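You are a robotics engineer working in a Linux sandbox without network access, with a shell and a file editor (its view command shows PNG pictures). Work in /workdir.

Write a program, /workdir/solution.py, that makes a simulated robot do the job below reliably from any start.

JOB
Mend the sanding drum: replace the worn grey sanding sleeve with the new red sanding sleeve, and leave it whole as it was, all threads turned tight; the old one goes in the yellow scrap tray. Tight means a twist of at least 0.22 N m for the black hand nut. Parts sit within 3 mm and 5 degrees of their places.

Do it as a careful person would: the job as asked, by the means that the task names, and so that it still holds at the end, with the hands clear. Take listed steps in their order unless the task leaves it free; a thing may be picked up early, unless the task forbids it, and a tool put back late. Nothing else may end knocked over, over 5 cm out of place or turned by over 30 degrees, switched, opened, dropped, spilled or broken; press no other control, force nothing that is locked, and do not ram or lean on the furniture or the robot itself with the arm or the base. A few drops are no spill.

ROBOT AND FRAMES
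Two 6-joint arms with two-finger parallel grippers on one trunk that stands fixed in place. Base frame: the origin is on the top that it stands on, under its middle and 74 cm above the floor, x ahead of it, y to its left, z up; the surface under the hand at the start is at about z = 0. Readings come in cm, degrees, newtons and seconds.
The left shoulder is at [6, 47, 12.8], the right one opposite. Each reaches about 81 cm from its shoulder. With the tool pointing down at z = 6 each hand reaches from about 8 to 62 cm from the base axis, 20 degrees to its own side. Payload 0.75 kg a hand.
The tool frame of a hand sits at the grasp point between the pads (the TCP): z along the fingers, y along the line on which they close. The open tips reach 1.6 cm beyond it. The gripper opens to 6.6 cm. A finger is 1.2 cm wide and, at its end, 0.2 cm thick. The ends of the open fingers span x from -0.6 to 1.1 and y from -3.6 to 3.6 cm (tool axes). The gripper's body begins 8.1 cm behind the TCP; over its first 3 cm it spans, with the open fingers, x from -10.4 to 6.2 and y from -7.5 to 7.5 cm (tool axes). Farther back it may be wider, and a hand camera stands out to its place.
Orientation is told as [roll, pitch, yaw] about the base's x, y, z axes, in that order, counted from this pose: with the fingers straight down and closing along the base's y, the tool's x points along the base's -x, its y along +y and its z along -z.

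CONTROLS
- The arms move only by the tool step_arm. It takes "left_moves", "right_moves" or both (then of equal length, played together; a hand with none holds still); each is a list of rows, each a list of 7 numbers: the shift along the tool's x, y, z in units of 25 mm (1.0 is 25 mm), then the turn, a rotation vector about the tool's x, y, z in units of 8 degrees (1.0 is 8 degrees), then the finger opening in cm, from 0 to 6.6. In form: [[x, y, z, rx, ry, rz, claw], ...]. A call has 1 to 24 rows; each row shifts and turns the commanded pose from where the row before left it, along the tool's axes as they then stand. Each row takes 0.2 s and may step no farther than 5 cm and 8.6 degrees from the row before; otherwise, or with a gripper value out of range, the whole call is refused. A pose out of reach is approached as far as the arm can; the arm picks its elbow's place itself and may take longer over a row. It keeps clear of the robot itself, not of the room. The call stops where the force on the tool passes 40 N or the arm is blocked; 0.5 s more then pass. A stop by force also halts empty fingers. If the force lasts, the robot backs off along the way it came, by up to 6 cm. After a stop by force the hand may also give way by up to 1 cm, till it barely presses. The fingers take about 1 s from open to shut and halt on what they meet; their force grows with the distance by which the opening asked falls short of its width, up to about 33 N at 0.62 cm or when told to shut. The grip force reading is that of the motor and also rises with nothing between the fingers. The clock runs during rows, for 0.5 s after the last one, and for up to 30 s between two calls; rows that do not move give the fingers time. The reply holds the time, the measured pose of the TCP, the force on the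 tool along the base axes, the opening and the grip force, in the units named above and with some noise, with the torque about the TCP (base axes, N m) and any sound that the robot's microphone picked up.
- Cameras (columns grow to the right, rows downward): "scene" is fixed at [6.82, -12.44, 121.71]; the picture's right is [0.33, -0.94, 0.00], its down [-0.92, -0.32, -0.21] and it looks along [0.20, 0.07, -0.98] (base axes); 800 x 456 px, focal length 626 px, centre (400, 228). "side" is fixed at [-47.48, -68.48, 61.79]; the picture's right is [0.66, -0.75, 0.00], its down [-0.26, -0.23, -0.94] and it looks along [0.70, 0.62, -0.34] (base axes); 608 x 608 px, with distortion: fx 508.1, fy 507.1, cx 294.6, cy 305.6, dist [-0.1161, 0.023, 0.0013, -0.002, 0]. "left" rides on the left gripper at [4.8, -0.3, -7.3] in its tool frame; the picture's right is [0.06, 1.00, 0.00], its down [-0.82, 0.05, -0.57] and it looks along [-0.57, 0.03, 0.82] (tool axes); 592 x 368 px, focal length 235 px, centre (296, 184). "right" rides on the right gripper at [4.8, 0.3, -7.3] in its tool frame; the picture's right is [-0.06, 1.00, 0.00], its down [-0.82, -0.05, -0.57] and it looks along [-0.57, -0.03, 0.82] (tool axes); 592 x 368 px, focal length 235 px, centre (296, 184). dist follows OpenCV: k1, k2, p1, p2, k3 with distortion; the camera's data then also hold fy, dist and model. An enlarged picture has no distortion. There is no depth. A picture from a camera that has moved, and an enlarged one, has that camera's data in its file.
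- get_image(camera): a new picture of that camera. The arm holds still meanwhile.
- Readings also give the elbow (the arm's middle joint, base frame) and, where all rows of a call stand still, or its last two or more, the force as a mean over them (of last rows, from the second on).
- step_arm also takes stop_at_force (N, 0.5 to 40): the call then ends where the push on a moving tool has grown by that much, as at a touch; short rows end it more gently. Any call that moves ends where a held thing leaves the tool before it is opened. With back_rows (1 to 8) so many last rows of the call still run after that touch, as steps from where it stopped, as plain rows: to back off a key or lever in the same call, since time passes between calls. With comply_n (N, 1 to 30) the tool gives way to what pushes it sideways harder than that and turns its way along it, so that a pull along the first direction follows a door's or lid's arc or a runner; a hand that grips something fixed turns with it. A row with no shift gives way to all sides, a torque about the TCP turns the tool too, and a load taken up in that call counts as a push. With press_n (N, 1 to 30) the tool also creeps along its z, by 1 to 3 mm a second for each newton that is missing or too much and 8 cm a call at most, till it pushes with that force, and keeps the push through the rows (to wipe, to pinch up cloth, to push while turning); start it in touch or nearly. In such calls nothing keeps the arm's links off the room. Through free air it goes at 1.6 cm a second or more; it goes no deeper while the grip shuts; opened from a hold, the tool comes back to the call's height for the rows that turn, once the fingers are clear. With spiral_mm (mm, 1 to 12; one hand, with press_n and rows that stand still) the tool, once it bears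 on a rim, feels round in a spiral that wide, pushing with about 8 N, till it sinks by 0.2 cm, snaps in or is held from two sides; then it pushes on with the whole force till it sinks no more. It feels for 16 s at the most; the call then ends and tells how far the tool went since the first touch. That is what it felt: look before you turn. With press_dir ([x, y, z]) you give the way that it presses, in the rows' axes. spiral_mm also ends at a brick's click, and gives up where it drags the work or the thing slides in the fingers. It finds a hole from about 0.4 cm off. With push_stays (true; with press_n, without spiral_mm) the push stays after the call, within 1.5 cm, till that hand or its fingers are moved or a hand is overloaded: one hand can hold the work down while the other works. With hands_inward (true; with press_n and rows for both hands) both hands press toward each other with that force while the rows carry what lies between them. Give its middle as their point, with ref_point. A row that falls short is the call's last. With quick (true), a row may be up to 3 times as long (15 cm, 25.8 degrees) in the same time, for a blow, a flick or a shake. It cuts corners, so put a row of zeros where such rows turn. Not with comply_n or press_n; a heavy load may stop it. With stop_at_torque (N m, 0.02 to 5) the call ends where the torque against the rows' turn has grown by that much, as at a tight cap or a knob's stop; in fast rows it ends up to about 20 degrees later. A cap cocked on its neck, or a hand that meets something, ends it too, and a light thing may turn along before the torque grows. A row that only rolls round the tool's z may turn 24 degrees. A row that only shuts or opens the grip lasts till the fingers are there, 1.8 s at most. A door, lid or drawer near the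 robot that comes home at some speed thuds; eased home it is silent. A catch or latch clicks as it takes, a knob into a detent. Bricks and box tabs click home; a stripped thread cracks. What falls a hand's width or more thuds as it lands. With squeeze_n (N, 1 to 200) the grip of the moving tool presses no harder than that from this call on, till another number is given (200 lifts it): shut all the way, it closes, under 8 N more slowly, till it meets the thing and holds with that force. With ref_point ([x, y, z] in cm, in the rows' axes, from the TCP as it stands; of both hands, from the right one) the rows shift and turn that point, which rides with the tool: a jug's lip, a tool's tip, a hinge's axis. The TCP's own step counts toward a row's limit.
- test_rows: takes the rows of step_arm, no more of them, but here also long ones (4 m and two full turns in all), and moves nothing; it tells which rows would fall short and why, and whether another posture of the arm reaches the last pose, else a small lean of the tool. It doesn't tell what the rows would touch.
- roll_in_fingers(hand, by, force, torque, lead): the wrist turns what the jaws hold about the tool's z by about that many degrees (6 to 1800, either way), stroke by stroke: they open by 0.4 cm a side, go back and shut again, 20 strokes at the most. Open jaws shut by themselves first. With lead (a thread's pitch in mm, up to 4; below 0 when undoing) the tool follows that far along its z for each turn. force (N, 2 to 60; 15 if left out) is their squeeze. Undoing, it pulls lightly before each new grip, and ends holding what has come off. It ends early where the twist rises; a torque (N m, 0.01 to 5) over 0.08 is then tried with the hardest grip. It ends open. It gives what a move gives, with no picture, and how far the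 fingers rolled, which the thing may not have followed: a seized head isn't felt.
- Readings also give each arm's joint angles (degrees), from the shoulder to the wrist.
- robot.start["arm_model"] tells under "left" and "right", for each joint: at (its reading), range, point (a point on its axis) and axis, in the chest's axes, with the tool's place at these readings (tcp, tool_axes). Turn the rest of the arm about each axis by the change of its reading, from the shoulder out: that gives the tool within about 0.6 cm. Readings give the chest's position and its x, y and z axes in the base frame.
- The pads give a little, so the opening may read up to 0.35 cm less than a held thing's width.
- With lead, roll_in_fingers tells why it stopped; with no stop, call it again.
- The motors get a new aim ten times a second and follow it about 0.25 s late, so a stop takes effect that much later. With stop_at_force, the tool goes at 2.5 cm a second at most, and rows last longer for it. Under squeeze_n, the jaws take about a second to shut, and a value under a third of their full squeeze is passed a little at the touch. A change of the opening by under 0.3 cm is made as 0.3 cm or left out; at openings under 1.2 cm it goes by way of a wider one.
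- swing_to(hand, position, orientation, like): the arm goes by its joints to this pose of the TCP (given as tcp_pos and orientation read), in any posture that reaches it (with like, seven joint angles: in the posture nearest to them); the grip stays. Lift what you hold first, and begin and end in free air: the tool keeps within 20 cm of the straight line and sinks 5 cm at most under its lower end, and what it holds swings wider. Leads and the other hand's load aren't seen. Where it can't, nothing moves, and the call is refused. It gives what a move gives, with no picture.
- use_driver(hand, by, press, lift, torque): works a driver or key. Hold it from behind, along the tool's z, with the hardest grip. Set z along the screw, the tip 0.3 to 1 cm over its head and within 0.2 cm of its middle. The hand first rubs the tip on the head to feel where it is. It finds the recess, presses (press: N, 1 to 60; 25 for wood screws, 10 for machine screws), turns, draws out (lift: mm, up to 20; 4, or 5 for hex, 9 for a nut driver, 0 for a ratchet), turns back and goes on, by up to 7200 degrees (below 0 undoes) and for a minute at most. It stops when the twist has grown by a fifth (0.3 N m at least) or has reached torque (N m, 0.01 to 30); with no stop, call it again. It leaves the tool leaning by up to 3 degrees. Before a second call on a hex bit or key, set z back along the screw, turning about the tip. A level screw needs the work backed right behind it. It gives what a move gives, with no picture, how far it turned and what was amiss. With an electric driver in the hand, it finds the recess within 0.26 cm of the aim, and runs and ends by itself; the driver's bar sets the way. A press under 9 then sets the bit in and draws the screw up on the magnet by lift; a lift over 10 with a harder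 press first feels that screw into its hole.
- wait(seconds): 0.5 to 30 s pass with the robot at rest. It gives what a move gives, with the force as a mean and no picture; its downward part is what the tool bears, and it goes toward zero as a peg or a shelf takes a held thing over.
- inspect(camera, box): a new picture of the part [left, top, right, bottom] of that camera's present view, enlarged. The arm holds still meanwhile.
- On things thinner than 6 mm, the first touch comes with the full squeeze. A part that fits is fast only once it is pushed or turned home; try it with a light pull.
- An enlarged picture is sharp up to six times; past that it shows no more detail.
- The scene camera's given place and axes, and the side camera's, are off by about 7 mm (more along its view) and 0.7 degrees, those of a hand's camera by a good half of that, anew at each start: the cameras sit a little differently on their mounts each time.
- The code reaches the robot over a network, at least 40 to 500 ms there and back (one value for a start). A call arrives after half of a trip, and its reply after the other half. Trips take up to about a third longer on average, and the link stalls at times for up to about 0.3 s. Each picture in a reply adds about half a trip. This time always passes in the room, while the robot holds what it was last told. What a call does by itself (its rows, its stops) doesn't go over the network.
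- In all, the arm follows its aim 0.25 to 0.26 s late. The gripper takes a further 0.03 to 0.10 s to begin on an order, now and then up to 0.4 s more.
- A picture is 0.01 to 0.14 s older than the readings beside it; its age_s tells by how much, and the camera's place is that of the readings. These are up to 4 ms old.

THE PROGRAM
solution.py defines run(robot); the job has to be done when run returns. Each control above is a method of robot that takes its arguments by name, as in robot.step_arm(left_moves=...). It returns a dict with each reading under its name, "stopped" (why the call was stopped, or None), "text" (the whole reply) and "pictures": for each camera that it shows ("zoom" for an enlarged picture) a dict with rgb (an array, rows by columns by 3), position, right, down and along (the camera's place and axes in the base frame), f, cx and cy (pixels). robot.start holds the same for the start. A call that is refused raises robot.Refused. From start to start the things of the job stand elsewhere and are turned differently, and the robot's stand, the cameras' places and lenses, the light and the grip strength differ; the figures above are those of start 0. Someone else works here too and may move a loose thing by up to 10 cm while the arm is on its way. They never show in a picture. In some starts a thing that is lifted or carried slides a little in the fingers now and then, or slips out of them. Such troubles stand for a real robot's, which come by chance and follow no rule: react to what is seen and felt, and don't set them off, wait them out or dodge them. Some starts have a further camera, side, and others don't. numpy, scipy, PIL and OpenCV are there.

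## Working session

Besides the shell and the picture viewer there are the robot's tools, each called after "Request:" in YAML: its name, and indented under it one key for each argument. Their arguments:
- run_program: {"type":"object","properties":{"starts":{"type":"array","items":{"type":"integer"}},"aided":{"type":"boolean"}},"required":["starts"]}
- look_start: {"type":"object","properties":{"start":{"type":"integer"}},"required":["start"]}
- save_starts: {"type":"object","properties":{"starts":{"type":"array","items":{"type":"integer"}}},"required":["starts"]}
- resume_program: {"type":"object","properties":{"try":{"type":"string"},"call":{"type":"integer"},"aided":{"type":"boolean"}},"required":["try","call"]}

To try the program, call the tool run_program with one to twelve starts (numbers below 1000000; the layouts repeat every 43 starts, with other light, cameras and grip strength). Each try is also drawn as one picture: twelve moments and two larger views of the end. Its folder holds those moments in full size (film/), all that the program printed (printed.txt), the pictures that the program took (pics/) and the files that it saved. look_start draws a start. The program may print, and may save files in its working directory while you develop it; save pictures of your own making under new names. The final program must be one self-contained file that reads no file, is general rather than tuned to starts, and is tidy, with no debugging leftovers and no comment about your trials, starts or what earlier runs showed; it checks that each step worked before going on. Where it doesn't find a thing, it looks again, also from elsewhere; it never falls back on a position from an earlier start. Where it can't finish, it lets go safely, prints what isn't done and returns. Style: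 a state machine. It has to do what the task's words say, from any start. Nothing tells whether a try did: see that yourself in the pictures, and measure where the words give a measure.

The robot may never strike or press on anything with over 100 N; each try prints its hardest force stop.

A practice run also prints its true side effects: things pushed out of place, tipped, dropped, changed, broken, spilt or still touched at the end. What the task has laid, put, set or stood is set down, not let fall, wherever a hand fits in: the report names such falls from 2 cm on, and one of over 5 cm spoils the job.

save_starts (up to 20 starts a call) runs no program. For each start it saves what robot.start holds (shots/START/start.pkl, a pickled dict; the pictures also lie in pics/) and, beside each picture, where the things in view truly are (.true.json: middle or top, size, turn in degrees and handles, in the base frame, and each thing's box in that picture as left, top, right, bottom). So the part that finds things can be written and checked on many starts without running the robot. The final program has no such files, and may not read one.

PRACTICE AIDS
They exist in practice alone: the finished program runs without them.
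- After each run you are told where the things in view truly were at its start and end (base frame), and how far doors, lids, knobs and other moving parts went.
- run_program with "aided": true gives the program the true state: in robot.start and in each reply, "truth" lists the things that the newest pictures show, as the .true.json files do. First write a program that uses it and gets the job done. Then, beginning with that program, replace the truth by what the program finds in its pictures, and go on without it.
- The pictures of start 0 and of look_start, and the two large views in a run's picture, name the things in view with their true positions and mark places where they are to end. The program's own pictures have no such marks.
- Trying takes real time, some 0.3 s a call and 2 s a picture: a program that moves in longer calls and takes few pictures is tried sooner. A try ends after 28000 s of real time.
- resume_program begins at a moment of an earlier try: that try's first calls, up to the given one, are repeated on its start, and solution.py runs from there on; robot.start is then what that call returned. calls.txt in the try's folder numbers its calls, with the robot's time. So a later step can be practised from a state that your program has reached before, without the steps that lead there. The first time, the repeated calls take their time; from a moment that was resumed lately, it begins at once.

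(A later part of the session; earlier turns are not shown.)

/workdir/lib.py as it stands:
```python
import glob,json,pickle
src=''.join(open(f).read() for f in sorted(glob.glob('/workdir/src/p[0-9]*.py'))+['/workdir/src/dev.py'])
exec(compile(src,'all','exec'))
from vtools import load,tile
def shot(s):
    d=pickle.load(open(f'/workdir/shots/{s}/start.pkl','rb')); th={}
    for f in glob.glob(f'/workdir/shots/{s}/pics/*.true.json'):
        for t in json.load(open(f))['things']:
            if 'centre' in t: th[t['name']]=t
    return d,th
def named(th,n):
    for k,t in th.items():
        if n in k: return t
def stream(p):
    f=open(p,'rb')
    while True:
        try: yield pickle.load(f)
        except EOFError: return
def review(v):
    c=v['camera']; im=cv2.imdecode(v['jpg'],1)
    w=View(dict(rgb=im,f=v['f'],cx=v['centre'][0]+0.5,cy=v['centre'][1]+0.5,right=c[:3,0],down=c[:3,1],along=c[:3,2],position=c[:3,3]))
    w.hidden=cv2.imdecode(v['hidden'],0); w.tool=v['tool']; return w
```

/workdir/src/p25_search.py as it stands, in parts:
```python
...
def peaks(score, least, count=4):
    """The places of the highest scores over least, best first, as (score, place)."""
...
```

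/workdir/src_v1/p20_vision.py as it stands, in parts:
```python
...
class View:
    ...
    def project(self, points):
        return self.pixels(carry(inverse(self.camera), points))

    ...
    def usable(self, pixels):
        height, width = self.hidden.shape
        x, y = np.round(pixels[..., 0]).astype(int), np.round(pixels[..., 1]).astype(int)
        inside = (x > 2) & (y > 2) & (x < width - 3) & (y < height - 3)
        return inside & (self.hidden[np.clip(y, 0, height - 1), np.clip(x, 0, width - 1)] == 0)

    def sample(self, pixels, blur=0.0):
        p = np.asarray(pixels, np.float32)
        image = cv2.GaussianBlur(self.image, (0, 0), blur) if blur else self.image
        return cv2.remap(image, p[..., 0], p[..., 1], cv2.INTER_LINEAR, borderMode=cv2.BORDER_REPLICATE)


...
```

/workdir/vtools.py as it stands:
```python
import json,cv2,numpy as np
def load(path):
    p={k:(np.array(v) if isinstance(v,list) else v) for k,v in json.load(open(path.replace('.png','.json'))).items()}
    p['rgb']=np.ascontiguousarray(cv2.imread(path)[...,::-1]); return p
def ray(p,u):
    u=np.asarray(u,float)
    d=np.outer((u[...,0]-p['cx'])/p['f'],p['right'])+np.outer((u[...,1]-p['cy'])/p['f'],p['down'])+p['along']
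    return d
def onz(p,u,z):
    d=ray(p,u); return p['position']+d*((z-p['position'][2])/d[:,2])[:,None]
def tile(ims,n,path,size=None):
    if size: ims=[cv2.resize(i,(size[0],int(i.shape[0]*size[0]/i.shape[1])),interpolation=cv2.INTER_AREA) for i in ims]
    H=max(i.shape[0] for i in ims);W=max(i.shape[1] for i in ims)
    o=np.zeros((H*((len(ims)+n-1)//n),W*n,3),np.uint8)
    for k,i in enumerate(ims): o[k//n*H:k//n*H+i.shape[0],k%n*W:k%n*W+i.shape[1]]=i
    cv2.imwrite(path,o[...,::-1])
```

Request:
run_program:
  starts: [0,2,11,13,14,15,16,17,18,19,20,21]
  aided: true

```text
start 0: the program ran to its end; ended at 642 s after 547 calls; force stops 0; side effects: none; picture: runs/014_start0/film.png
truly, at the start (base frame, cm): new red sanding sleeve middle [17.5, 0.0, 3.8], turned -136.0 degrees; aluminium drum flange middle [30.8, 14.7, 12.7], turned -90.0 degrees; black hand nut middle [30.8, 14.7, 15.0], turned -90.0 degrees; worn grey sanding sleeve middle [30.8, 14.7, 8.4], turned -90.0 degrees; yellow scrap tray top [15.1, 21.4, 0.4], turned -85.0 degrees; leaflet middle [48.6, 29.0, 13.3], turned -93.0 degrees; leaflet middle [54.2, -44.8, 13.3], turned -90.0 degrees; yellow scrap tray middle [15.1, 21.4, 1.8], turned -85.0 degrees; cork backing block middle [21.8, -21.8, 1.5], turned -90.0 degrees; turned cherry bowl middle [34.8, -16.3, 2.8], turned -90.0 degrees
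truly, at the end (base frame, cm): rubber drum core middle [30.8, 14.7, 8.4], turned -91.0 degrees; new red sanding sleeve middle [17.5, 0.0, 3.8], turned -136.0 degrees; aluminium drum flange middle [11.4, 7.0, 0.6], turned 31.0 degrees; black hand nut middle [31.0, 29.9, 1.7], turned -153.0 degrees; worn grey sanding sleeve middle [15.3, 21.4, 4.2], turned -109.0 degrees; yellow scrap tray top [15.1, 21.4, 0.4], turned -85.0 degrees; leaflet middle [48.6, 29.0, 13.3], turned -93.0 degrees; leaflet middle [54.2, -44.8, 13.3], turned -90.0 degrees; cork backing block middle [21.8, -21.8, 1.5], turned -90.0 degrees; turned cherry bowl middle [34.8, -16.3, 2.8], turned -90.0 degrees
scrap_old_sleeve: the worn sleeve isn't in sight
scrap_old_sleeve: the worn sleeve isn't in sight
scrap_old_sleeve: the worn sleeve isn't in sight
scrap_old_sleeve: the worn sleeve isn't in sight
scrap_old_sleeve: the worn sleeve isn't in sight
scrap_old_sleeve: the worn sleeve isn't in sight
Not done: scrap old sleeve, fit new sleeve, fit flange, fit nut, screw nut down, tighten nut, inspect work

start 2: the program ran to its end; ended at 767 s after 535 calls; force stops 0; side effects: none; picture: runs/014_start2/film.png
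truly, at the start (base frame, cm): new red sanding sleeve middle [27.8, -4.9, 3.8], turned 175.0 degrees; aluminium drum flange middle [30.8, 14.7, 12.7], turned -90.0 degrees; black hand nut middle [30.8, 14.7, 15.0], turned -90.0 degrees; worn grey sanding sleeve middle [30.8, 14.7, 8.4], turned -90.0 degrees; yellow scrap tray top [17.3, 22.3, 0.4], turned -88.0 degrees; leaflet middle [50.5, 25.3, 13.3], turned -93.0 degrees; leaflet middle [54.2, -44.8, 13.3], turned -90.0 degrees; cork backing block middle [21.8, -21.8, 1.5], turned -90.0 degrees; yellow scrap tray middle [17.3, 22.3, 1.8], turned -88.0 degrees; turned cherry bowl middle [34.8, -16.3, 2.8], turned -90.0 degrees
truly, at the end (base frame, cm): rubber drum core middle [30.8, 14.7, 8.4], turned -90.0 degrees; new red sanding sleeve middle [27.8, -4.9, 3.8], turned 175.0 degrees; aluminium drum flange middle [33.2, 34.4, 0.6], turned -62.0 degrees; black hand nut middle [18.6, 4.6, 1.7], turned 165.0 degrees; worn grey sanding sleeve middle [17.3, 22.5, 4.2], turned -102.0 degrees; yellow scrap tray top [17.3, 22.3, 0.4], turned -88.0 degrees; leaflet middle [50.5, 25.3, 13.3], turned -93.0 degrees; leaflet middle [54.2, -44.8, 13.3], turned -90.0 degrees; cork backing block middle [21.8, -21.8, 1.5], turned -90.0 degrees; yellow scrap tray middle [17.3, 22.3, 1.8], turned -88.0 degrees; turned cherry bowl middle [34.8, -16.3, 2.8], turned -90.0 degrees
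scrap_old_sleeve: the worn sleeve isn't in sight
scrap_old_sleeve: the worn sleeve isn't in sight
scrap_old_sleeve: the worn sleeve isn't in sight
scrap_old_sleeve: the worn sleeve isn't in sight
scrap_old_sleeve: the worn sleeve isn't in sight
scrap_old_sleeve: the worn sleeve isn't in sight
Not done: scrap old sleeve, fit new sleeve, fit flange, fit nut, screw nut down, tighten nut, inspect work

start 11: the program ran to its end; ended at 700 s after 549 calls; force stops 0; side effects: none; picture: runs/014_start11/film.png
truly, at the start (base frame, cm): new red sanding sleeve middle [18.7, 8.0, 3.8], turned -113.0 degrees; aluminium drum flange middle [30.8, 14.7, 12.7], turned -90.0 degrees; black hand nut middle [30.8, 14.7, 15.0], turned -90.0 degrees; worn grey sanding sleeve middle [30.8, 14.7, 8.4], turned -90.0 degrees; yellow scrap tray top [22.9, 30.9, 0.4], turned -109.0 degrees; yellow scrap tray middle [22.9, 30.9, 1.8], turned -109.0 degrees; leaflet middle [48.9, 18.9, 13.3], turned -94.0 degrees; leaflet middle [54.2, -44.8, 13.3], turned -90.0 degrees; cork backing block middle [21.8, -21.8, 1.5], turned -90.0 degrees; turned cherry bowl middle [34.8, -16.3, 2.8], turned -90.0 degrees
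truly, at the end (base frame, cm): rubber drum core middle [30.8, 14.7, 8.4], turned -91.0 degrees; new red sanding sleeve middle [18.7, 8.0, 3.8], turned -113.0 degrees; aluminium drum flange middle [36.1, 45.4, 0.6], turned -40.0 degrees; black hand nut middle [11.0, 16.7, 1.7], turned 159.0 degrees; worn grey sanding sleeve middle [23.0, 30.7, 4.2], turned -83.0 degrees; leaflet middle [54.2, -44.8, 13.3], turned -90.0 degrees; cork backing block middle [21.8, -21.8, 1.5], turned -90.0 degrees; yellow scrap tray middle [22.9, 30.9, 1.8], turned -109.0 degrees; turned cherry bowl middle [34.8, -16.3, 2.8], turned -90.0 degrees; leaflet middle [48.9, 18.9, 13.3], turned -94.0 degrees
scrap_old_sleeve: the worn sleeve isn't in sight
scrap_old_sleeve: the worn sleeve isn't in sight
scrap_old_sleeve: the worn sleeve isn't in sight
scrap_old_sleeve: the worn sleeve isn't in sight
scrap_old_sleeve: the worn sleeve isn't in sight
scrap_old_sleeve: the worn sleeve isn't in sight
Not done: scrap old sleeve, fit new sleeve, fit flange, fit nut, screw nut down, tighten nut, inspect work

start 13: the program ran to its end; ended at 662 s after 526 calls; force stops 0; side effects: none; picture: runs/014_start13/film.png
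truly, at the start (base frame, cm): new red sanding sleeve middle [21.0, 6.3, 3.8], turned 161.0 degrees; aluminium drum flange middle [30.8, 14.7, 12.7], turned -90.0 degrees; black hand nut middle [30.8, 14.7, 15.0], turned -90.0 degrees; worn grey sanding sleeve middle [30.8, 14.7, 8.4], turned -90.0 degrees; yellow scrap tray top [19.1, 28.6, 0.4], turned -63.0 degrees; leaflet middle [54.2, -44.8, 13.3], turned -90.0 degrees; yellow scrap tray middle [19.1, 28.6, 1.8], turned -63.0 degrees; leaflet middle [49.7, 26.8, 13.3], turned -85.0 degrees; cork backing block middle [21.8, -21.8, 1.5], turned -90.0 degrees; turned cherry bowl middle [34.8, -16.3, 2.8], turned -90.0 degrees
truly, at the end (base frame, cm): rubber drum core middle [30.8, 14.7, 8.4], turned -91.0 degrees; new red sanding sleeve middle [21.0, 6.3, 3.8], turned 161.0 degrees; aluminium drum flange middle [12.5, 0.7, 0.6], turned 0.0 degrees; black hand nut middle [10.4, 11.9, 1.7], turned 155.0 degrees; worn grey sanding sleeve middle [19.3, 28.6, 4.2], turned -93.0 degrees; yellow scrap tray top [19.1, 28.6, 0.4], turned -63.0 degrees; leaflet middle [49.7, 26.8, 13.3], turned -85.0 degrees; leaflet middle [54.2, -44.8, 13.3], turned -90.0 degrees; cork backing block middle [21.8, -21.8, 1.5], turned -90.0 degrees; yellow scrap tray middle [19.1, 28.6, 1.8], turned -63.0 degrees; turned cherry bowl middle [34.8, -16.3, 2.8], turned -90.0 degrees
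scrap_old_sleeve: the worn sleeve isn't in sight
scrap_old_sleeve: the worn sleeve isn't in sight
scrap_old_sleeve: the worn sleeve isn't in sight
scrap_old_sleeve: the worn sleeve isn't in sight
scrap_old_sleeve: the worn sleeve isn't in sight
scrap_old_sleeve: the worn sleeve isn't in sight
Not done: scrap old sleeve, fit new sleeve, fit flange, fit nut, screw nut down, tighten nut, inspect work

start 14: the program ran to its end; ended at 612 s after 537 calls; force stops 0; side effects: none; picture: runs/014_start14/film.png
truly, at the start (base frame, cm): new red sanding sleeve middle [36.5, 3.1, 3.8], turned 96.0 degrees; aluminium drum flange middle [35.8, 14.7, 12.7], turned -90.0 degrees; black hand nut middle [35.8, 14.7, 15.0], turned -90.0 degrees; worn grey sanding sleeve middle [35.8, 14.7, 8.4], turned -90.0 degrees; yellow scrap tray top [24.9, 31.5, 0.4], turned -103.0 degrees; yellow scrap tray middle [24.9, 31.5, 1.8], turned -103.0 degrees; leaflet middle [59.2, -44.8, 13.3], turned -90.0 degrees; leaflet middle [54.4, 16.0, 13.3], turned -83.0 degrees; cork backing block middle [26.8, -21.8, 1.5], turned -90.0 degrees; turned cherry bowl middle [39.8, -16.3, 2.8], turned -90.0 degrees
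truly, at the end (base frame, cm): rubber drum core middle [35.8, 14.7, 8.4], turned -90.0 degrees; new red sanding sleeve middle [36.5, 3.1, 3.8], turned 96.0 degrees; aluminium drum flange middle [19.9, 2.6, 0.6], turned -115.0 degrees; black hand nut middle [21.9, 14.5, 1.7], turned 171.0 degrees; worn grey sanding sleeve middle [24.9, 31.2, 4.2], turned -84.0 degrees; leaflet middle [59.2, -44.8, 13.3], turned -90.0 degrees; cork backing block middle [26.8, -21.8, 1.5], turned -90.0 degrees; yellow scrap tray middle [25.0, 31.4, 1.8], turned -103.0 degrees; turned cherry bowl middle [39.8, -16.3, 2.8], turned -90.0 degrees
scrap_old_sleeve: the worn sleeve isn't in sight
scrap_old_sleeve: the worn sleeve isn't in sight
scrap_old_sleeve: the worn sleeve isn't in sight
scrap_old_sleeve: the worn sleeve isn't in sight
scrap_old_sleeve: the worn sleeve isn't in sight
scrap_old_sleeve: the worn sleeve isn't in sight
Not done: scrap old sleeve, fit new sleeve, fit flange, fit nut, screw nut down, tighten nut, inspect work

start 15: the program ran to its end; ended at 891 s after 477 calls; force stops 0; side effects: none; picture: runs/014_start15/film.png
truly, at the start (base frame, cm): new red sanding sleeve middle [21.7, 0.9, 3.8], turned 160.0 degrees; aluminium drum flange middle [40.8, 14.7, 12.7], turned -90.0 degrees; black hand nut middle [40.8, 14.7, 15.0], turned -90.0 degrees; worn grey sanding sleeve middle [40.8, 14.7, 8.4], turned -90.0 degrees; yellow scrap tray top [38.1, 29.8, 0.4], turned -72.0 degrees; yellow scrap tray middle [38.1, 29.8, 1.8], turned -72.0 degrees; leaflet middle [59.6, 16.3, 13.3], turned -90.0 degrees; cork backing block middle [31.8, -21.8, 1.5], turned -90.0 degrees; leaflet middle [64.2, -44.8, 13.3], turned -90.0 degrees
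truly, at the end (base frame, cm): new red sanding sleeve middle [40.9, 14.7, 8.4], turned -172.0 degrees; aluminium drum flange middle [40.8, 14.7, 12.7], turned -88.0 degrees; black hand nut middle [40.8, 14.7, 14.9], turned 139.0 degrees; worn grey sanding sleeve middle [38.1, 29.8, 4.2], turned -75.0 degrees; yellow scrap tray top [38.1, 29.8, 0.4], turned -72.0 degrees; yellow scrap tray middle [38.1, 29.8, 1.8], turned -72.0 degrees; cork backing block middle [31.8, -21.8, 1.5], turned -90.0 degrees; leaflet middle [59.6, 16.3, 13.3], turned -90.0 degrees; leaflet middle [64.2, -44.8, 13.3], turned -90.0 degrees
The drum has its new sleeve, the nut is tight and the old sleeve is in the tray.

start 16: the program ran to its end; ended at 604 s after 543 calls; force stops 0; side effects: none; picture: runs/014_start16/film.png
truly, at the start (base frame, cm): new red sanding sleeve middle [16.5, 7.5, 3.8], turned -155.0 degrees; aluminium drum flange middle [30.8, 14.7, 12.7], turned -90.0 degrees; black hand nut middle [30.8, 14.7, 15.0], turned -90.0 degrees; worn grey sanding sleeve middle [30.8, 14.7, 8.4], turned -90.0 degrees; yellow scrap tray top [17.7, 27.7, 0.4], turned -104.0 degrees; leaflet middle [47.4, 27.3, 13.3], turned -87.0 degrees; leaflet middle [54.2, -44.8, 13.3], turned -90.0 degrees; yellow scrap tray middle [17.7, 27.7, 1.8], turned -104.0 degrees; cork backing block middle [21.8, -21.8, 1.5], turned -90.0 degrees; turned cherry bowl middle [34.8, -16.3, 2.8], turned -90.0 degrees
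truly, at the end (base frame, cm): rubber drum core middle [30.8, 14.7, 8.4], turned -91.0 degrees; new red sanding sleeve middle [16.5, 7.5, 3.8], turned -155.0 degrees; aluminium drum flange middle [33.9, 35.9, 0.6], turned -58.0 degrees; black hand nut middle [8.4, 14.5, 1.7], turned 153.0 degrees; worn grey sanding sleeve middle [17.8, 27.5, 4.2], turned -105.0 degrees; yellow scrap tray top [17.7, 27.7, 0.4], turned -104.0 degrees; leaflet middle [47.5, 27.3, 13.3], turned -87.0 degrees; leaflet middle [54.2, -44.8, 13.3], turned -90.0 degrees; cork backing block middle [21.8, -21.8, 1.5], turned -90.0 degrees; yellow scrap tray middle [17.7, 27.7, 1.8], turned -104.0 degrees; turned cherry bowl middle [34.8, -16.3, 2.8], turned -90.0 degrees
scrap_old_sleeve: the worn sleeve isn't in sight
scrap_old_sleeve: the worn sleeve isn't in sight
scrap_old_sleeve: the worn sleeve isn't in sight
scrap_old_sleeve: the worn sleeve isn't in sight
scrap_old_sleeve: the worn sleeve isn't in sight
scrap_old_sleeve: the worn sleeve isn't in sight
Not done: scrap old sleeve, fit new sleeve, fit flange, fit nut, screw nut down, tighten nut, inspect work

start 17: the program ran to its end; ended at 573 s after 543 calls; force stops 0; side effects: none; picture: runs/014_start17/film.png
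truly, at the start (base frame, cm): new red sanding sleeve middle [13.9, 10.4, 3.8], turned 15.0 degrees; aluminium drum flange middle [30.8, 19.7, 12.7], turned -90.0 degrees; black hand nut middle [30.8, 19.7, 15.0], turned -90.0 degrees; worn grey sanding sleeve middle [30.8, 19.7, 8.4], turned -90.0 degrees; yellow scrap tray top [22.7, 34.9, 0.4], turned -69.0 degrees; yellow scrap tray middle [22.7, 34.9, 1.8], turned -69.0 degrees; leaflet middle [54.2, -39.8, 13.3], turned -90.0 degrees; leaflet middle [50.5, 22.7, 13.3], turned -94.0 degrees; cork backing block middle [21.8, -16.8, 1.5], turned -90.0 degrees
truly, at the end (base frame, cm): rubber drum core middle [30.8, 19.7, 8.4], turned -91.0 degrees; new red sanding sleeve middle [13.9, 10.4, 3.8], turned 15.0 degrees; aluminium drum flange middle [36.8, 46.7, 0.6], turned -39.0 degrees; black hand nut middle [27.0, 4.6, 1.7], turned 174.0 degrees; worn grey sanding sleeve middle [22.5, 34.6, 4.2], turned -81.0 degrees; leaflet middle [54.2, -39.8, 13.3], turned -90.0 degrees; cork backing block middle [21.8, -16.8, 1.5], turned -90.0 degrees; turned cherry bowl middle [34.8, -11.3, 2.8], turned -90.0 degrees; yellow scrap tray middle [22.7, 34.9, 1.8], turned -69.0 degrees
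scrap_old_sleeve: the worn sleeve isn't in sight
scrap_old_sleeve: the worn sleeve isn't in sight
scrap_old_sleeve: the worn sleeve isn't in sight
scrap_old_sleeve: the worn sleeve isn't in sight
scrap_old_sleeve: the worn sleeve isn't in sight
scrap_old_sleeve: the worn sleeve isn't in sight
Not done: scrap old sleeve, fit new sleeve, fit flange, fit nut, screw nut down, tighten nut, inspect work

start 18: the program ran to its end; ended at 902 s after 617 calls; force stops 0; side effects: none; picture: runs/014_start18/film.png
truly, at the start (base frame, cm): new red sanding sleeve middle [23.3, 2.0, 3.8], turned 50.0 degrees; aluminium drum flange middle [30.8, 14.7, 12.7], turned -90.0 degrees; black hand nut middle [30.8, 14.7, 15.0], turned -90.0 degrees; worn grey sanding sleeve middle [30.8, 14.7, 8.4], turned -90.0 degrees; yellow scrap tray top [32.8, 29.0, 0.4], turned -101.0 degrees; yellow scrap tray middle [32.8, 29.0, 1.8], turned -101.0 degrees; leaflet middle [54.2, -44.8, 13.3], turned -90.0 degrees; leaflet middle [52.8, 21.2, 13.3], turned -88.0 degrees; cork backing block middle [21.8, -21.8, 1.5], turned -90.0 degrees; turned cherry bowl middle [34.8, -16.3, 2.8], turned -90.0 degrees
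truly, at the end (base frame, cm): new red sanding sleeve middle [30.8, 14.8, 8.4], turned 66.0 degrees; aluminium drum flange middle [30.9, 14.7, 12.7], turned -88.0 degrees; black hand nut middle [30.8, 14.7, 14.9], turned -150.0 degrees; worn grey sanding sleeve middle [32.9, 29.1, 4.2], turned -72.0 degrees; yellow scrap tray top [32.8, 29.0, 0.4], turned -101.0 degrees; yellow scrap tray middle [32.8, 29.0, 1.8], turned -101.0 degrees; leaflet middle [54.2, -44.8, 13.3], turned -90.0 degrees; leaflet middle [52.8, 21.2, 13.3], turned -88.0 degrees; cork backing block middle [21.8, -21.8, 1.5], turned -90.0 degrees; turned cherry bowl middle [34.8, -16.3, 2.8], turned -90.0 degrees
scrap_old_sleeve: the worn sleeve isn't in sight
scrap_old_sleeve: the worn sleeve isn't in sight
fit_nut: the nut isn't where it was
The drum has its new sleeve, the nut is tight and the old sleeve is in the tray.

start 19: the program ran to its end; ended at 576 s after 533 calls; force stops 0; side effects: none; picture: runs/014_start19/film.png
truly, at the start (base frame, cm): new red sanding sleeve middle [24.5, 2.0, 3.8], turned 16.0 degrees; aluminium drum flange middle [35.8, 14.7, 12.7], turned -90.0 degrees; black hand nut middle [35.8, 14.7, 15.0], turned -90.0 degrees; worn grey sanding sleeve middle [35.8, 14.7, 8.4], turned -90.0 degrees; yellow scrap tray top [28.8, 34.5, 0.4], turned -111.0 degrees; yellow scrap tray middle [28.8, 34.5, 1.8], turned -111.0 degrees; leaflet middle [59.2, -44.8, 13.3], turned -90.0 degrees; cork backing block middle [26.8, -21.8, 1.5], turned -90.0 degrees; leaflet middle [51.7, 15.2, 13.3], turned -88.0 degrees; turned cherry bowl middle [39.8, -16.3, 2.8], turned -90.0 degrees
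truly, at the end (base frame, cm): rubber drum core middle [35.8, 14.7, 8.4], turned -90.0 degrees; new red sanding sleeve middle [24.5, 2.0, 3.8], turned 16.0 degrees; aluminium drum flange middle [46.2, 45.6, 0.6], turned -39.0 degrees; black hand nut middle [21.8, 14.8, 1.7], turned 169.0 degrees; worn grey sanding sleeve middle [29.2, 34.7, 4.2], turned -72.0 degrees; yellow scrap tray top [28.8, 34.5, 0.4], turned -111.0 degrees; leaflet middle [59.2, -44.8, 13.3], turned -90.0 degrees; cork backing block middle [26.8, -21.8, 1.5], turned -90.0 degrees; turned cherry bowl middle [39.8, -16.3, 2.8], turned -90.0 degrees; yellow scrap tray middle [28.8, 34.5, 1.8], turned -111.0 degrees
scrap_old_sleeve: the worn sleeve isn't in sight
scrap_old_sleeve: the worn sleeve isn't in sight
scrap_old_sleeve: the worn sleeve isn't in sight
scrap_old_sleeve: the worn sleeve isn't in sight
scrap_old_sleeve: the worn sleeve isn't in sight
scrap_old_sleeve: the worn sleeve isn't in sight
Not done: scrap old sleeve, fit new sleeve, fit flange, fit nut, screw nut down, tighten nut, inspect work

start 20: the program ran to its end; ended at 535 s after 525 calls; force stops 0; side effects: none; picture: runs/014_start20/film.png
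truly, at the start (base frame, cm): new red sanding sleeve middle [17.0, -3.4, 3.8], turned -61.0 degrees; aluminium drum flange middle [30.8, 14.7, 12.7], turned -90.0 degrees; black hand nut middle [30.8, 14.7, 15.0], turned -90.0 degrees; worn grey sanding sleeve middle [30.8, 14.7, 8.4], turned -90.0 degrees; yellow scrap tray top [26.3, 34.5, 0.4], turned -66.0 degrees; leaflet middle [49.8, 28.6, 13.3], turned -85.0 degrees; yellow scrap tray middle [26.3, 34.5, 1.8], turned -66.0 degrees; leaflet middle [54.2, -44.8, 13.3], turned -90.0 degrees; cork backing block middle [21.8, -21.8, 1.5], turned -90.0 degrees; turned cherry bowl middle [34.8, -16.3, 2.8], turned -90.0 degrees
truly, at the end (base frame, cm): rubber drum core middle [30.8, 14.7, 8.4], turned -90.0 degrees; new red sanding sleeve middle [17.0, -3.4, 3.8], turned -61.0 degrees; aluminium drum flange middle [20.9, 6.9, 0.6], turned -137.0 degrees; black hand nut middle [16.6, 14.9, 1.7], turned 163.0 degrees; worn grey sanding sleeve middle [26.5, 34.6, 4.2], turned -69.0 degrees; yellow scrap tray top [26.3, 34.5, 0.4], turned -66.0 degrees; leaflet middle [54.2, -44.8, 13.3], turned -90.0 degrees; cork backing block middle [21.8, -21.8, 1.5], turned -90.0 degrees; turned cherry bowl middle [34.8, -16.3, 2.8], turned -90.0 degrees; yellow scrap tray middle [26.3, 34.5, 1.8], turned -66.0 degrees
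scrap_old_sleeve: the worn sleeve isn't in sight
scrap_old_sleeve: the worn sleeve isn't in sight
scrap_old_sleeve: the worn sleeve isn't in sight
scrap_old_sleeve: the worn sleeve isn't in sight
scrap_old_sleeve: the worn sleeve isn't in sight
scrap_old_sleeve: the worn sleeve isn't in sight
Not done: scrap old sleeve, fit new sleeve, fit flange, fit nut, screw nut down, tighten nut, inspect work

start 21: the program ran to its end; ended at 802 s after 528 calls; force stops 0; side effects: none; picture: runs/014_start21/film.png
truly, at the start (base frame, cm): new red sanding sleeve middle [25.9, 5.9, 3.8], turned 69.0 degrees; aluminium drum flange middle [30.8, 19.7, 12.7], turned -90.0 degrees; black hand nut middle [30.8, 19.7, 15.0], turned -90.0 degrees; worn grey sanding sleeve middle [30.8, 19.7, 8.4], turned -90.0 degrees; yellow scrap tray top [23.7, 35.7, 0.4], turned -87.0 degrees; leaflet middle [50.9, 36.1, 13.3], turned -89.0 degrees; yellow scrap tray middle [23.7, 35.7, 1.8], turned -87.0 degrees; leaflet middle [54.2, -39.8, 13.3], turned -90.0 degrees; cork backing block middle [21.8, -16.8, 1.5], turned -90.0 degrees
truly, at the end (base frame, cm): rubber drum core middle [30.8, 19.7, 8.4], turned -91.0 degrees; new red sanding sleeve middle [25.9, 5.9, 3.8], turned 69.0 degrees; aluminium drum flange middle [14.6, 7.5, 0.6], turned -119.0 degrees; black hand nut middle [17.0, 19.3, 1.7], turned 166.0 degrees; worn grey sanding sleeve middle [24.1, 35.9, 4.2], turned -75.0 degrees; yellow scrap tray top [23.7, 35.7, 0.4], turned -87.0 degrees; leaflet middle [54.2, -39.8, 13.3], turned -90.0 degrees; cork backing block middle [21.8, -16.8, 1.5], turned -90.0 degrees; turned cherry bowl middle [34.8, -11.3, 2.8], turned -90.0 degrees;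 yellow scrap tray middle [23.7, 35.7, 1.8], turned -87.0 degrees
scrap_old_sleeve: the worn sleeve isn't in sight
scrap_old_sleeve: the worn sleeve isn't in sight
scrap_old_sleeve: the worn sleeve isn't in sight
scrap_old_sleeve: the worn sleeve isn't in sight
scrap_old_sleeve: the worn sleeve isn't in sight
scrap_old_sleeve: the worn sleeve isn't in sight
Not done: scrap old sleeve, fit new sleeve, fit flange, fit nut, screw nut down, tighten nut, inspect work
```

```bash
cd /workdir && grep -E "^# (stroke|twists|fit|on drum|TROUBLE)" runs/014_start18/trace.txt | tail -16 | cut -c1-220; grep -E "^# (twists)" runs/014_start{15,21}/trace.txt | cut -c1-250;  grep -hE "^# (tray|below)" runs/014_start*/trace.txt | head -30 | cut -c1-150; grep -hE "^# find" runs/014_start{0,2,11}/trace.txt | head -20| cut -c1-150
```

```text
# on drum 0.95 new sleeve [31.14 14.62  8.27] 0.0 | true [30.8, 14.8, 8.4] 0 
# fit flange -0.07297808641986592
# on drum 0.83 flange [31.14 14.61 12.78] 0.0 | true [30.9, 14.7, 12.7] 0 
# TROUBLE fit_nut the nut isn't where it was
# fit nut 0.7724050138386964
# on drum 1.00 nut [31.13 14.56 15.69] 0.0 | true [30.8, 14.7, 15.7] 0 
# on drum 1.00 nut [31.12 14.58 15.72] 0.0 | true [30.8, 14.7, 15.7] 0 
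# stroke None -159.79074057716792 [0.47, 0.18, 0.06]
# stroke None -159.42709265745012 [0.18, -0.03, 0.05]
# stroke None -159.71605587675 [0.57, -0.17, 0.04]
# stroke None -159.18570015114105 [-0.13, -0.18, 0.08]
# stroke None -159.59218050426685 [0.37, 0.14, 0.07]
# stroke None -159.69905016706463 [0.38, -0.07, 0.07]
# stroke stopped in row 20 (left hand): the torque grew by the amount asked; the commanded pose is now the measured one -109.26394198395745 [-0.06, 0.14, -0.28]
# twists 0.07 [0.18 0.37 0.43] 13.48437108018616
# on drum 1.00 nut [31.11 14.57 14.95] 0.0 | true [30.8, 14.7, 14.9] 0 
runs/014_start15/trace.txt:# twists 0.04 [0.17 0.4  0.44] 13.170235650306244
# tray 0.23987353 [14.8 21.   0. ] [15.1, 21.4, 1.8]
# below [(np.float32(0.33636317), array([14.6, 21.4,  0. ]))] [14.8 21.   0. ]
# tray 0.31969818 [23.  30.2  0. ] [22.9, 30.9, 1.8]
# below [(np.float32(0.40253013), array([23.2, 30.2,  0. ]))] [23.  30.2  0. ]
# tray 0.15530601 [19.  28.4  0. ] [19.1, 28.6, 1.8]
# below [(np.float32(0.37175518), array([18.6, 28.8,  0. ]))] [19.  28.4  0. ]
# tray 0.72853255 [25.  30.8  0. ] [24.9, 31.5, 1.8]
# below [(np.float32(0.41439083), array([25., 31.,  0.]))] [25.  30.8  0. ]
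# tray 0.6951995 [38.8 30.4  0. ] [38.1, 29.8, 1.8]
# below [(np.float32(0.40902758), array([38.8, 30.4,  0. ]))] [38.8 30.4  0. ]
# tray 0.5244956 [38.8 30.4  0. ] [38.1, 29.8, 1.8]
# tray 0.52247137 [38.8 30.4  0. ] [38.1, 29.8, 1.8]
# tray 0.22411993 [17.8 27.6  0. ] [17.7, 27.7, 1.8]
# below [(np.float32(0.42126635), array([17.8, 27.6,  0. ]))] [17.8 27.6  0. ]
# tray 0.41057935 [22.4 34.4  0. ] [22.7, 34.9, 1.8]
# below [(np.float32(0.45747605), array([22.8, 34.6,  0. ]))] [22.4 34.4  0. ]
# tray 0.7537395 [33.2 29.   0. ] [32.8, 29.0, 1.8]
# below [(np.float32(0.4212579), array([33., 29.,  0.]))] [33.2 29.   0. ]
# tray 0.55768466 [33. 29.  0.] [32.8, 29.0, 1.8]
# tray 0.5361481 [33. 29.  0.] [32.8, 29.0, 1.8]
# tray 0.8796651 [30.  34.6  0. ] [28.8, 34.5, 1.8]
# below [(np.float32(0.38728577), array([29.2, 34.8,  0. ]))] [30.  34.6  0. ]
# tray 0.24232385 [18. 22.  0.] [17.3, 22.3, 1.8]
# below [(np.float32(0.37737295), array([18., 22.,  0.]))] [18. 22.  0.]
# tray 0.61378574 [26.2 34.6  0. ] [26.3, 34.5, 1.8]
# below [(np.float32(0.4203794), array([26.2, 34.6,  0. ]))] [26.2 34.6  0. ]
# tray 0.40307 [24.6 36.   0. ] [23.7, 35.7, 1.8]
# below [(np.float32(0.41229203), array([24.4, 36. ,  0. ]))] [24.6 36.   0. ]
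# find 0.80 0.14 worn sleeve [40.93 30.35  3.76] 0.0 | true [15.3, 21.4, 4.2] 0 
# find 0.79 0.13 worn sleeve [ 21.08 -21.38   3.84] 0.0 | true [15.3, 21.4, 4.2] 0 
# find 0.72 0.11 worn sleeve [42.12 19.44  3.74] 0.0 | true [15.3, 21.4, 4.2] 0 
# find 0.57 0.27 worn sleeve [ 31.68 -11.78   3.85] 0.0 | true [15.3, 21.4, 4.2] 0 
# find 0.80 0.14 worn sleeve [ 21.14 -21.14   3.8 ] 0.0 | true [15.3, 21.4, 4.2] 0 
# find 0.75 0.16 worn sleeve [41.17 30.47  3.77] 0.0 | true [15.3, 21.4, 4.2] 0 
# find 0.63 0.15 worn sleeve [47.53  7.69  3.74] 0.0 | true [15.3, 21.4, 4.2] 0 
# find 0.60 0.18 worn sleeve [39.34 12.43  3.82] 0.0 | true [15.3, 21.4, 4.2] 0 
# find 0.81 0.10 worn sleeve [41.06 30.51  3.79] 0.0 | true [15.3, 21.4, 4.2] 0 
# find 0.78 0.15 worn sleeve [ 22.17 -20.99   3.79] 0.0 | true [15.3, 21.4, 4.2] 0 
# find 0.60 0.13 worn sleeve [40.31 19.62  3.73] 0.0 | true [15.3, 21.4, 4.2] 0 
# find 0.58 0.34 worn sleeve [ 31.23 -11.92   3.86] 0.0 | true [15.3, 21.4, 4.2] 0 
# find 0.71 0.20 worn sleeve [42.03 31.6   3.77] 0.0 | true [15.3, 21.4, 4.2] 0 
# find 0.62 0.16 worn sleeve [47.48  8.52  3.75] 0.0 | true [15.3, 21.4, 4.2] 0 
# find 0.60 0.21 worn sleeve [32.43 18.77  3.72] 0.0 | true [15.3, 21.4, 4.2] 0 
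# find 0.59 0.18 worn sleeve [40.4  17.31  3.75] 0.0 | true [15.3, 21.4, 4.2] 0 
# find 0.66 0.13 worn sleeve [58.64 12.32  3.84] 0.0 | true [15.3, 21.4, 4.2] 0 
# find 0.60 0.11 worn sleeve [47.22 21.32  3.8 ] 0.0 | true [15.3, 21.4, 4.2] 0 
# find 0.59 0.15 worn sleeve [43.79 12.32  3.79] 0.0 | true [15.3, 21.4, 4.2] 0 
# find 0.54 0.16 worn sleeve [40.1  12.65  3.72] 0.0 | true [15.3, 21.4, 4.2] 0 
```

```bash
cd /workdir && cat > v5.py <<'E'
from lib import *
ims=[]
for s in (0,11,14,19):
    vs=[v for v in stream(f'runs/014_start{s}/views.pkl') if v['tag']=='wide']
    for v in vs[1:4]:
        w=review(v); ims.append(w.rgb[:260])
cv2.imwrite('viz/a.png',np.vstack([np.hstack(ims[i:i+3]) for i in range(0,12,3)])[...,::-1])
E
python3 v5.py
```

```text
(no output)
```

View /workdir/viz/a.png

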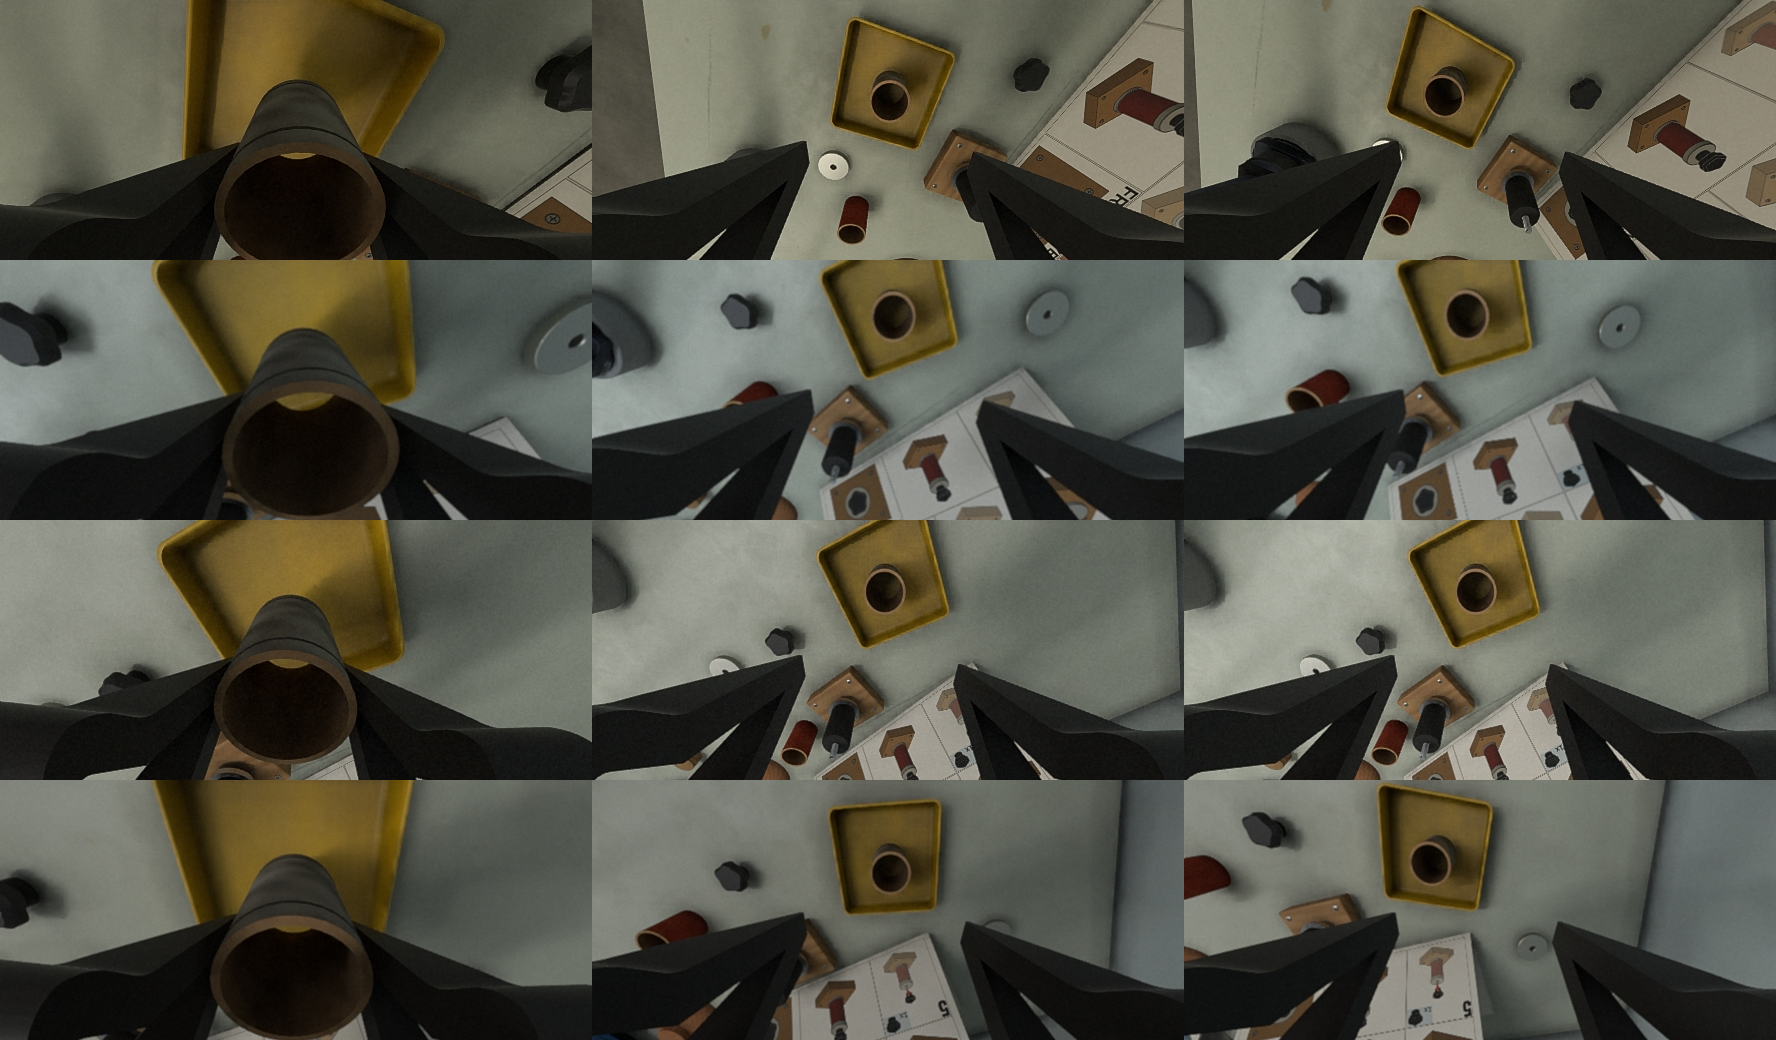

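```bash
cd /workdir && python3 stats.py 014 | sed 's/; TROUBLE scrap_old_sleeve the worn sleeve isn.t in sight//g' | cut -c1-250; python3 - <<'E'
from lib import *
for d in sorted(glob.glob('runs/013_start*'))+['runs/014_start15','runs/014_start18','runs/014_start21']:
    ys=[(named(v['truth'],'nut')) for v in stream(d+'/views.pkl') if v['tag'].startswith('on drum') and v['part']=='nut']
    print(d[5:],[(y.get('yaw'),y['centre'][2]) for y in ys][-2:])
print(ys[-1])
E
```

```text
0 slide nut -0.7 0deg
2 slide flange -0.3 -3deg
11 slide nut -0.29 0deg; slide flange -0.45 -1deg
13 TROUBLE scrap_old_sleeve the worn sleeve isn't in sight
14 slide worn sleeve -0.53 0deg
15 
16 TROUBLE scrap_old_sleeve the worn sleeve isn't in sight
17 TROUBLE scrap_old_sleeve the worn sleeve isn't in sight
18 TROUBLE scrap_old_sleeve the worn sleeve isn't in sight; TROUBLE fit_nut the nut isn't where it was
19 TROUBLE scrap_old_sleeve the worn sleeve isn't in sight
20 TROUBLE scrap_old_sleeve the worn sleeve isn't in sight
21 TROUBLE scrap_old_sleeve the worn sleeve isn't in sight
('find', 'new sleeve') 2 q low [(0.84, '15'), (0.84, '18')] med 0.84 maxerr [1.1  0.33 0.07] 15 tilt 0.0
('find', 'nut') 1 q low [(0.93, '18')] med 0.93 maxerr [0.32 0.19 0.07] 18 tilt 0.0
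('find', 'worn sleeve') 2325 q low [(0.0, '13'), (0.01, '0'), (0.01, '0'), (0.01, '2'), (0.01, '2')] med 0.14 maxerr [12.69 35.1   0.44] 14 tilt 0.0
('held', 'flange') 32 q low [(0.6, '2'), (0.6, '2'), (0.6, '18'), (0.61, '16'), (0.63, '13')] med 0.78 maxerr [1.03 0.76 0.24] 19 tilt 3.0
('held', 'new sleeve') 8 q low [(0.81, '15'), (0.85, '15'), (0.86, '15'), (0.86, '15'), (0.88, '18')] med 0.87 maxerr [0.95 0.69 0.05] 15 tilt 0.0
('held', 'nut') 32 q low [(0.83, '15'), (0.85, '18'), (0.88, '15'), (0.9, '15'), (0.92, '15')] med 0.98 maxerr [1.01 0.75 0.21] 19 tilt 2.0
('held', 'worn sleeve') 24 q low [(0.55, '18'), (0.6, '16'), (0.62, '11'), (0.63, '11'), (0.64, '16')] med 0.84 maxerr [1.01 0.91 0.27] 19 tilt 3.0
('hover', 'flange') 2 q low [(0.77, '15'), (0.79, '18')] med 0.78 maxerr [0.76 0.41 0.08] 15 tilt 0.0
('hover', 'new sleeve') 2 q low [(0.93, '18'), (0.94, '15')] med 0.94 maxerr [1.03 0.39 0.13] 15 tilt 0.0
('hover', 'nut') 3 q low [(0.02, '18'), (0.78, '15'), (0.82, '18')] med 0.78 maxerr [0.85 0.58 0.06] 15 tilt 0.0
('on', 'flange') 14 q low [(0.56, '19'), (0.61, '11'), (0.63, '14'), (0.64, '0'), (0.64, '2')] med 0.66 maxerr [1.01 0.75 0.08] 19 tilt 0.0
('on', 'new sleeve') 2 q low [(0.87, '15'), (0.95, '18')] med 0.91 maxerr [0.81 0.7  0.13] 15 tilt 0.0
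('on', 'nut') 18 q low [(0.89, '11'), (0.92, '15'), (0.93, '14'), (0.93, '19'), (0.94, '17')] med 0.97 maxerr [1.04 0.79 0.11] 19 tilt 0.0
('on', 'worn sleeve') 12 q low [(0.84, '13'), (0.84, '16'), (0.85, '21'), (0.86, '0'), (0.87, '19')] med 0.88 maxerr [1.04 0.83 0.15] 19 tilt 0.0
013_start0 [(-90.0, 15.0)]
013_start1 [(-167.0, 15.7), (163.0, 14.9)]
013_start10 [(-174.0, 15.7), (115.0, 14.9)]
013_start12 [(-174.0, 15.7), (142.0, 14.9)]
013_start2 [(-90.0, 15.0)]
013_start3 [(-171.0, 15.7), (161.0, 14.9)]
013_start34 [(-175.0, 15.7), (157.0, 14.9)]
013_start5 [(-176.0, 15.7), (135.0, 14.9)]
013_start6 [(-171.0, 15.7), (163.0, 14.9)]
013_start7 [(-172.0, 15.7), (157.0, 14.9)]
013_start8 [(176.0, 15.7), (146.0, 14.9)]
013_start9 [(-175.0, 15.7), (159.0, 14.9)]
014_start15 [(-177.0, 15.7), (139.0, 14.9)]
014_start18 [(-121.0, 15.7), (-150.0, 14.9)]
014_start21 [(-90.0, 15.0)]
{'name': 'black hand nut', 'centre': [30.8, 19.7, 15.0], 'size': [4.0, 4.0, 3.3], 'yaw': -90.0, 'tilt': 0, 'foot_top_z': [13.3, 16.6], 'n': 20}
```

```bash
cd /workdir && cat > v6.py <<'E'
from lib import *
import collections,sys
from multiprocessing import Pool
def one(s):
    out=[]; off=0; k=0
    for v in stream(f'runs/014_start{s}/views.pkl'):
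        if v['tag'].startswith('on drum') and v['part']=='nut': off=np.r_[v['T'][:2,3]-named(v['truth'],'nut')['centre'][:2],0]
        if v['tag']=='wide':
            k+=1
            if not 3<=k<=11: continue
            w=review(v)
            for nm,fn,h in (('nut',nut_score,3.3),('flange',flange_score,1.2),('grey',grey_score,7.5),('red',red_score,7.5)):
                c=np.array(named(v['truth'],nm)['centre'])+off
                pts=c+np.array([[2.5*np.cos(a),2.5*np.sin(a),z] for a in range(6) for z in (-h/2,h/2)])
                if not w.usable(w.project(pts)).all() or w.project(c)[1]>230: continue
                p=peaks(fn(w),0.05,8); d=[np.linalg.norm((q[1]-c)[:2]) for q in p]
                i=[j for j in range(len(p)) if d[j]<2.5]
                out.append((nm,s,k,i[0] if i else 9,p[i[0]][0] if i else 0,d[i[0]] if i else 0,sum(q[0]>0.3 for q in p)))
    return out
if __name__=='__main__':
    R=sum(Pool(6).map(one,(0,2,11,13,14,16,17,19,20)),[])
    for nm in ('nut','flange','grey','red'):
        r=[a for a in R if a[0]==nm]
        print(nm,len(r),'rank',dict(collections.Counter(a[3] for a in r)),'score',np.percentile([a[4] for a in r],[0,10,50]),'dist',np.percentile([a[5] for a in r],[50,90,100]),'cands',np.mean([a[6] for a in r]).round(1),[(a[1],a[2]) for a in r if a[4]<0.3][:12])
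E
nproc; python3 v6.py
python3 - <<'E'
from lib import *
for s in (0,2,11,13,14,16,17,19,20):
    L=[]
    for v in stream(f'runs/014_start{s}/views.pkl'):
        if v['tag'].startswith('on drum') and v['part']=='nut': off=np.r_[v['T'][:2,3]-named(v['truth'],'nut')['centre'][:2],0]
        if v['tag']=='wide':
            L.append(v)
            if len(L)==11: break
    tr=[]
    for v in L[2:]:
        w=review(v); c=np.array(named(v['truth'],'grey')['centre'])+off; e=w.camera[:3,3]-c
        if np.hypot(*e[:2])<12: continue
        a=np.arctan2(e[1],e[0]); px=w.project(c+np.array([[2.3*np.cos(a+t),2.3*np.sin(a+t),z] for t in (-.6,0,.6) for z in (0,1,2)]))
        col=w.sample(px[None])[0][w.usable(px)]; lg=np.log(col+0.02); tr+=list(np.c_[lg[:,0]-lg[:,1],lg[:,1]-lg[:,2],np.log(col.mean(1)+0.02)])
    if tr: print(s,np.percentile(tr,[10,50,90],axis=0).T.round(2).tolist())
E
```

```text
2
nut 35 rank {0: 8, 1: 8, 3: 5, 2: 4, 4: 8, 5: 1, 6: 1} score [0.48 0.55 0.71] dist [0.69 1.37 1.53] cands 6.5 []
flange 34 rank {5: 2, 0: 26, 9: 4, 4: 1, 7: 1} score [0.   0.08 0.76] dist [0.21 1.25 1.83] cands 5.9 [(0, 3), (0, 6), (0, 8), (13, 8), (13, 10), (14, 9), (20, 10)]
grey 29 rank {9: 29} score [0. 0. 0.] dist [0. 0. 0.] cands 7.8 [(0, 3), (0, 4), (0, 5), (0, 6), (2, 3), (2, 4), (2, 5), (2, 6), (11, 3), (11, 4), (11, 5), (13, 3)]
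red 33 rank {0: 28, 6: 1, 2: 1, 4: 2, 1: 1} score [0.28 0.38 1.03] dist [0.71 1.15 1.26] cands 6.8 [(11, 9), (16, 10)]
0 [[0.08, 0.12, 0.14], [0.19, 0.23, 0.24], [-1.17, -0.96, -0.86]]
11 [[0.08, 0.1, 0.12], [0.08, 0.09, 0.1], [-1.02, -0.89, -0.74]]
14 [[0.1, 0.13, 0.14], [0.05, 0.06, 0.09], [-1.09, -0.96, -0.69]]
19 [[0.08, 0.1, 0.12], [0.06, 0.07, 0.16], [-1.27, -0.79, -0.63]]
20 [[0.08, 0.1, 0.14], [0.06, 0.1, 0.14], [-1.04, -0.77, -0.59]]
```

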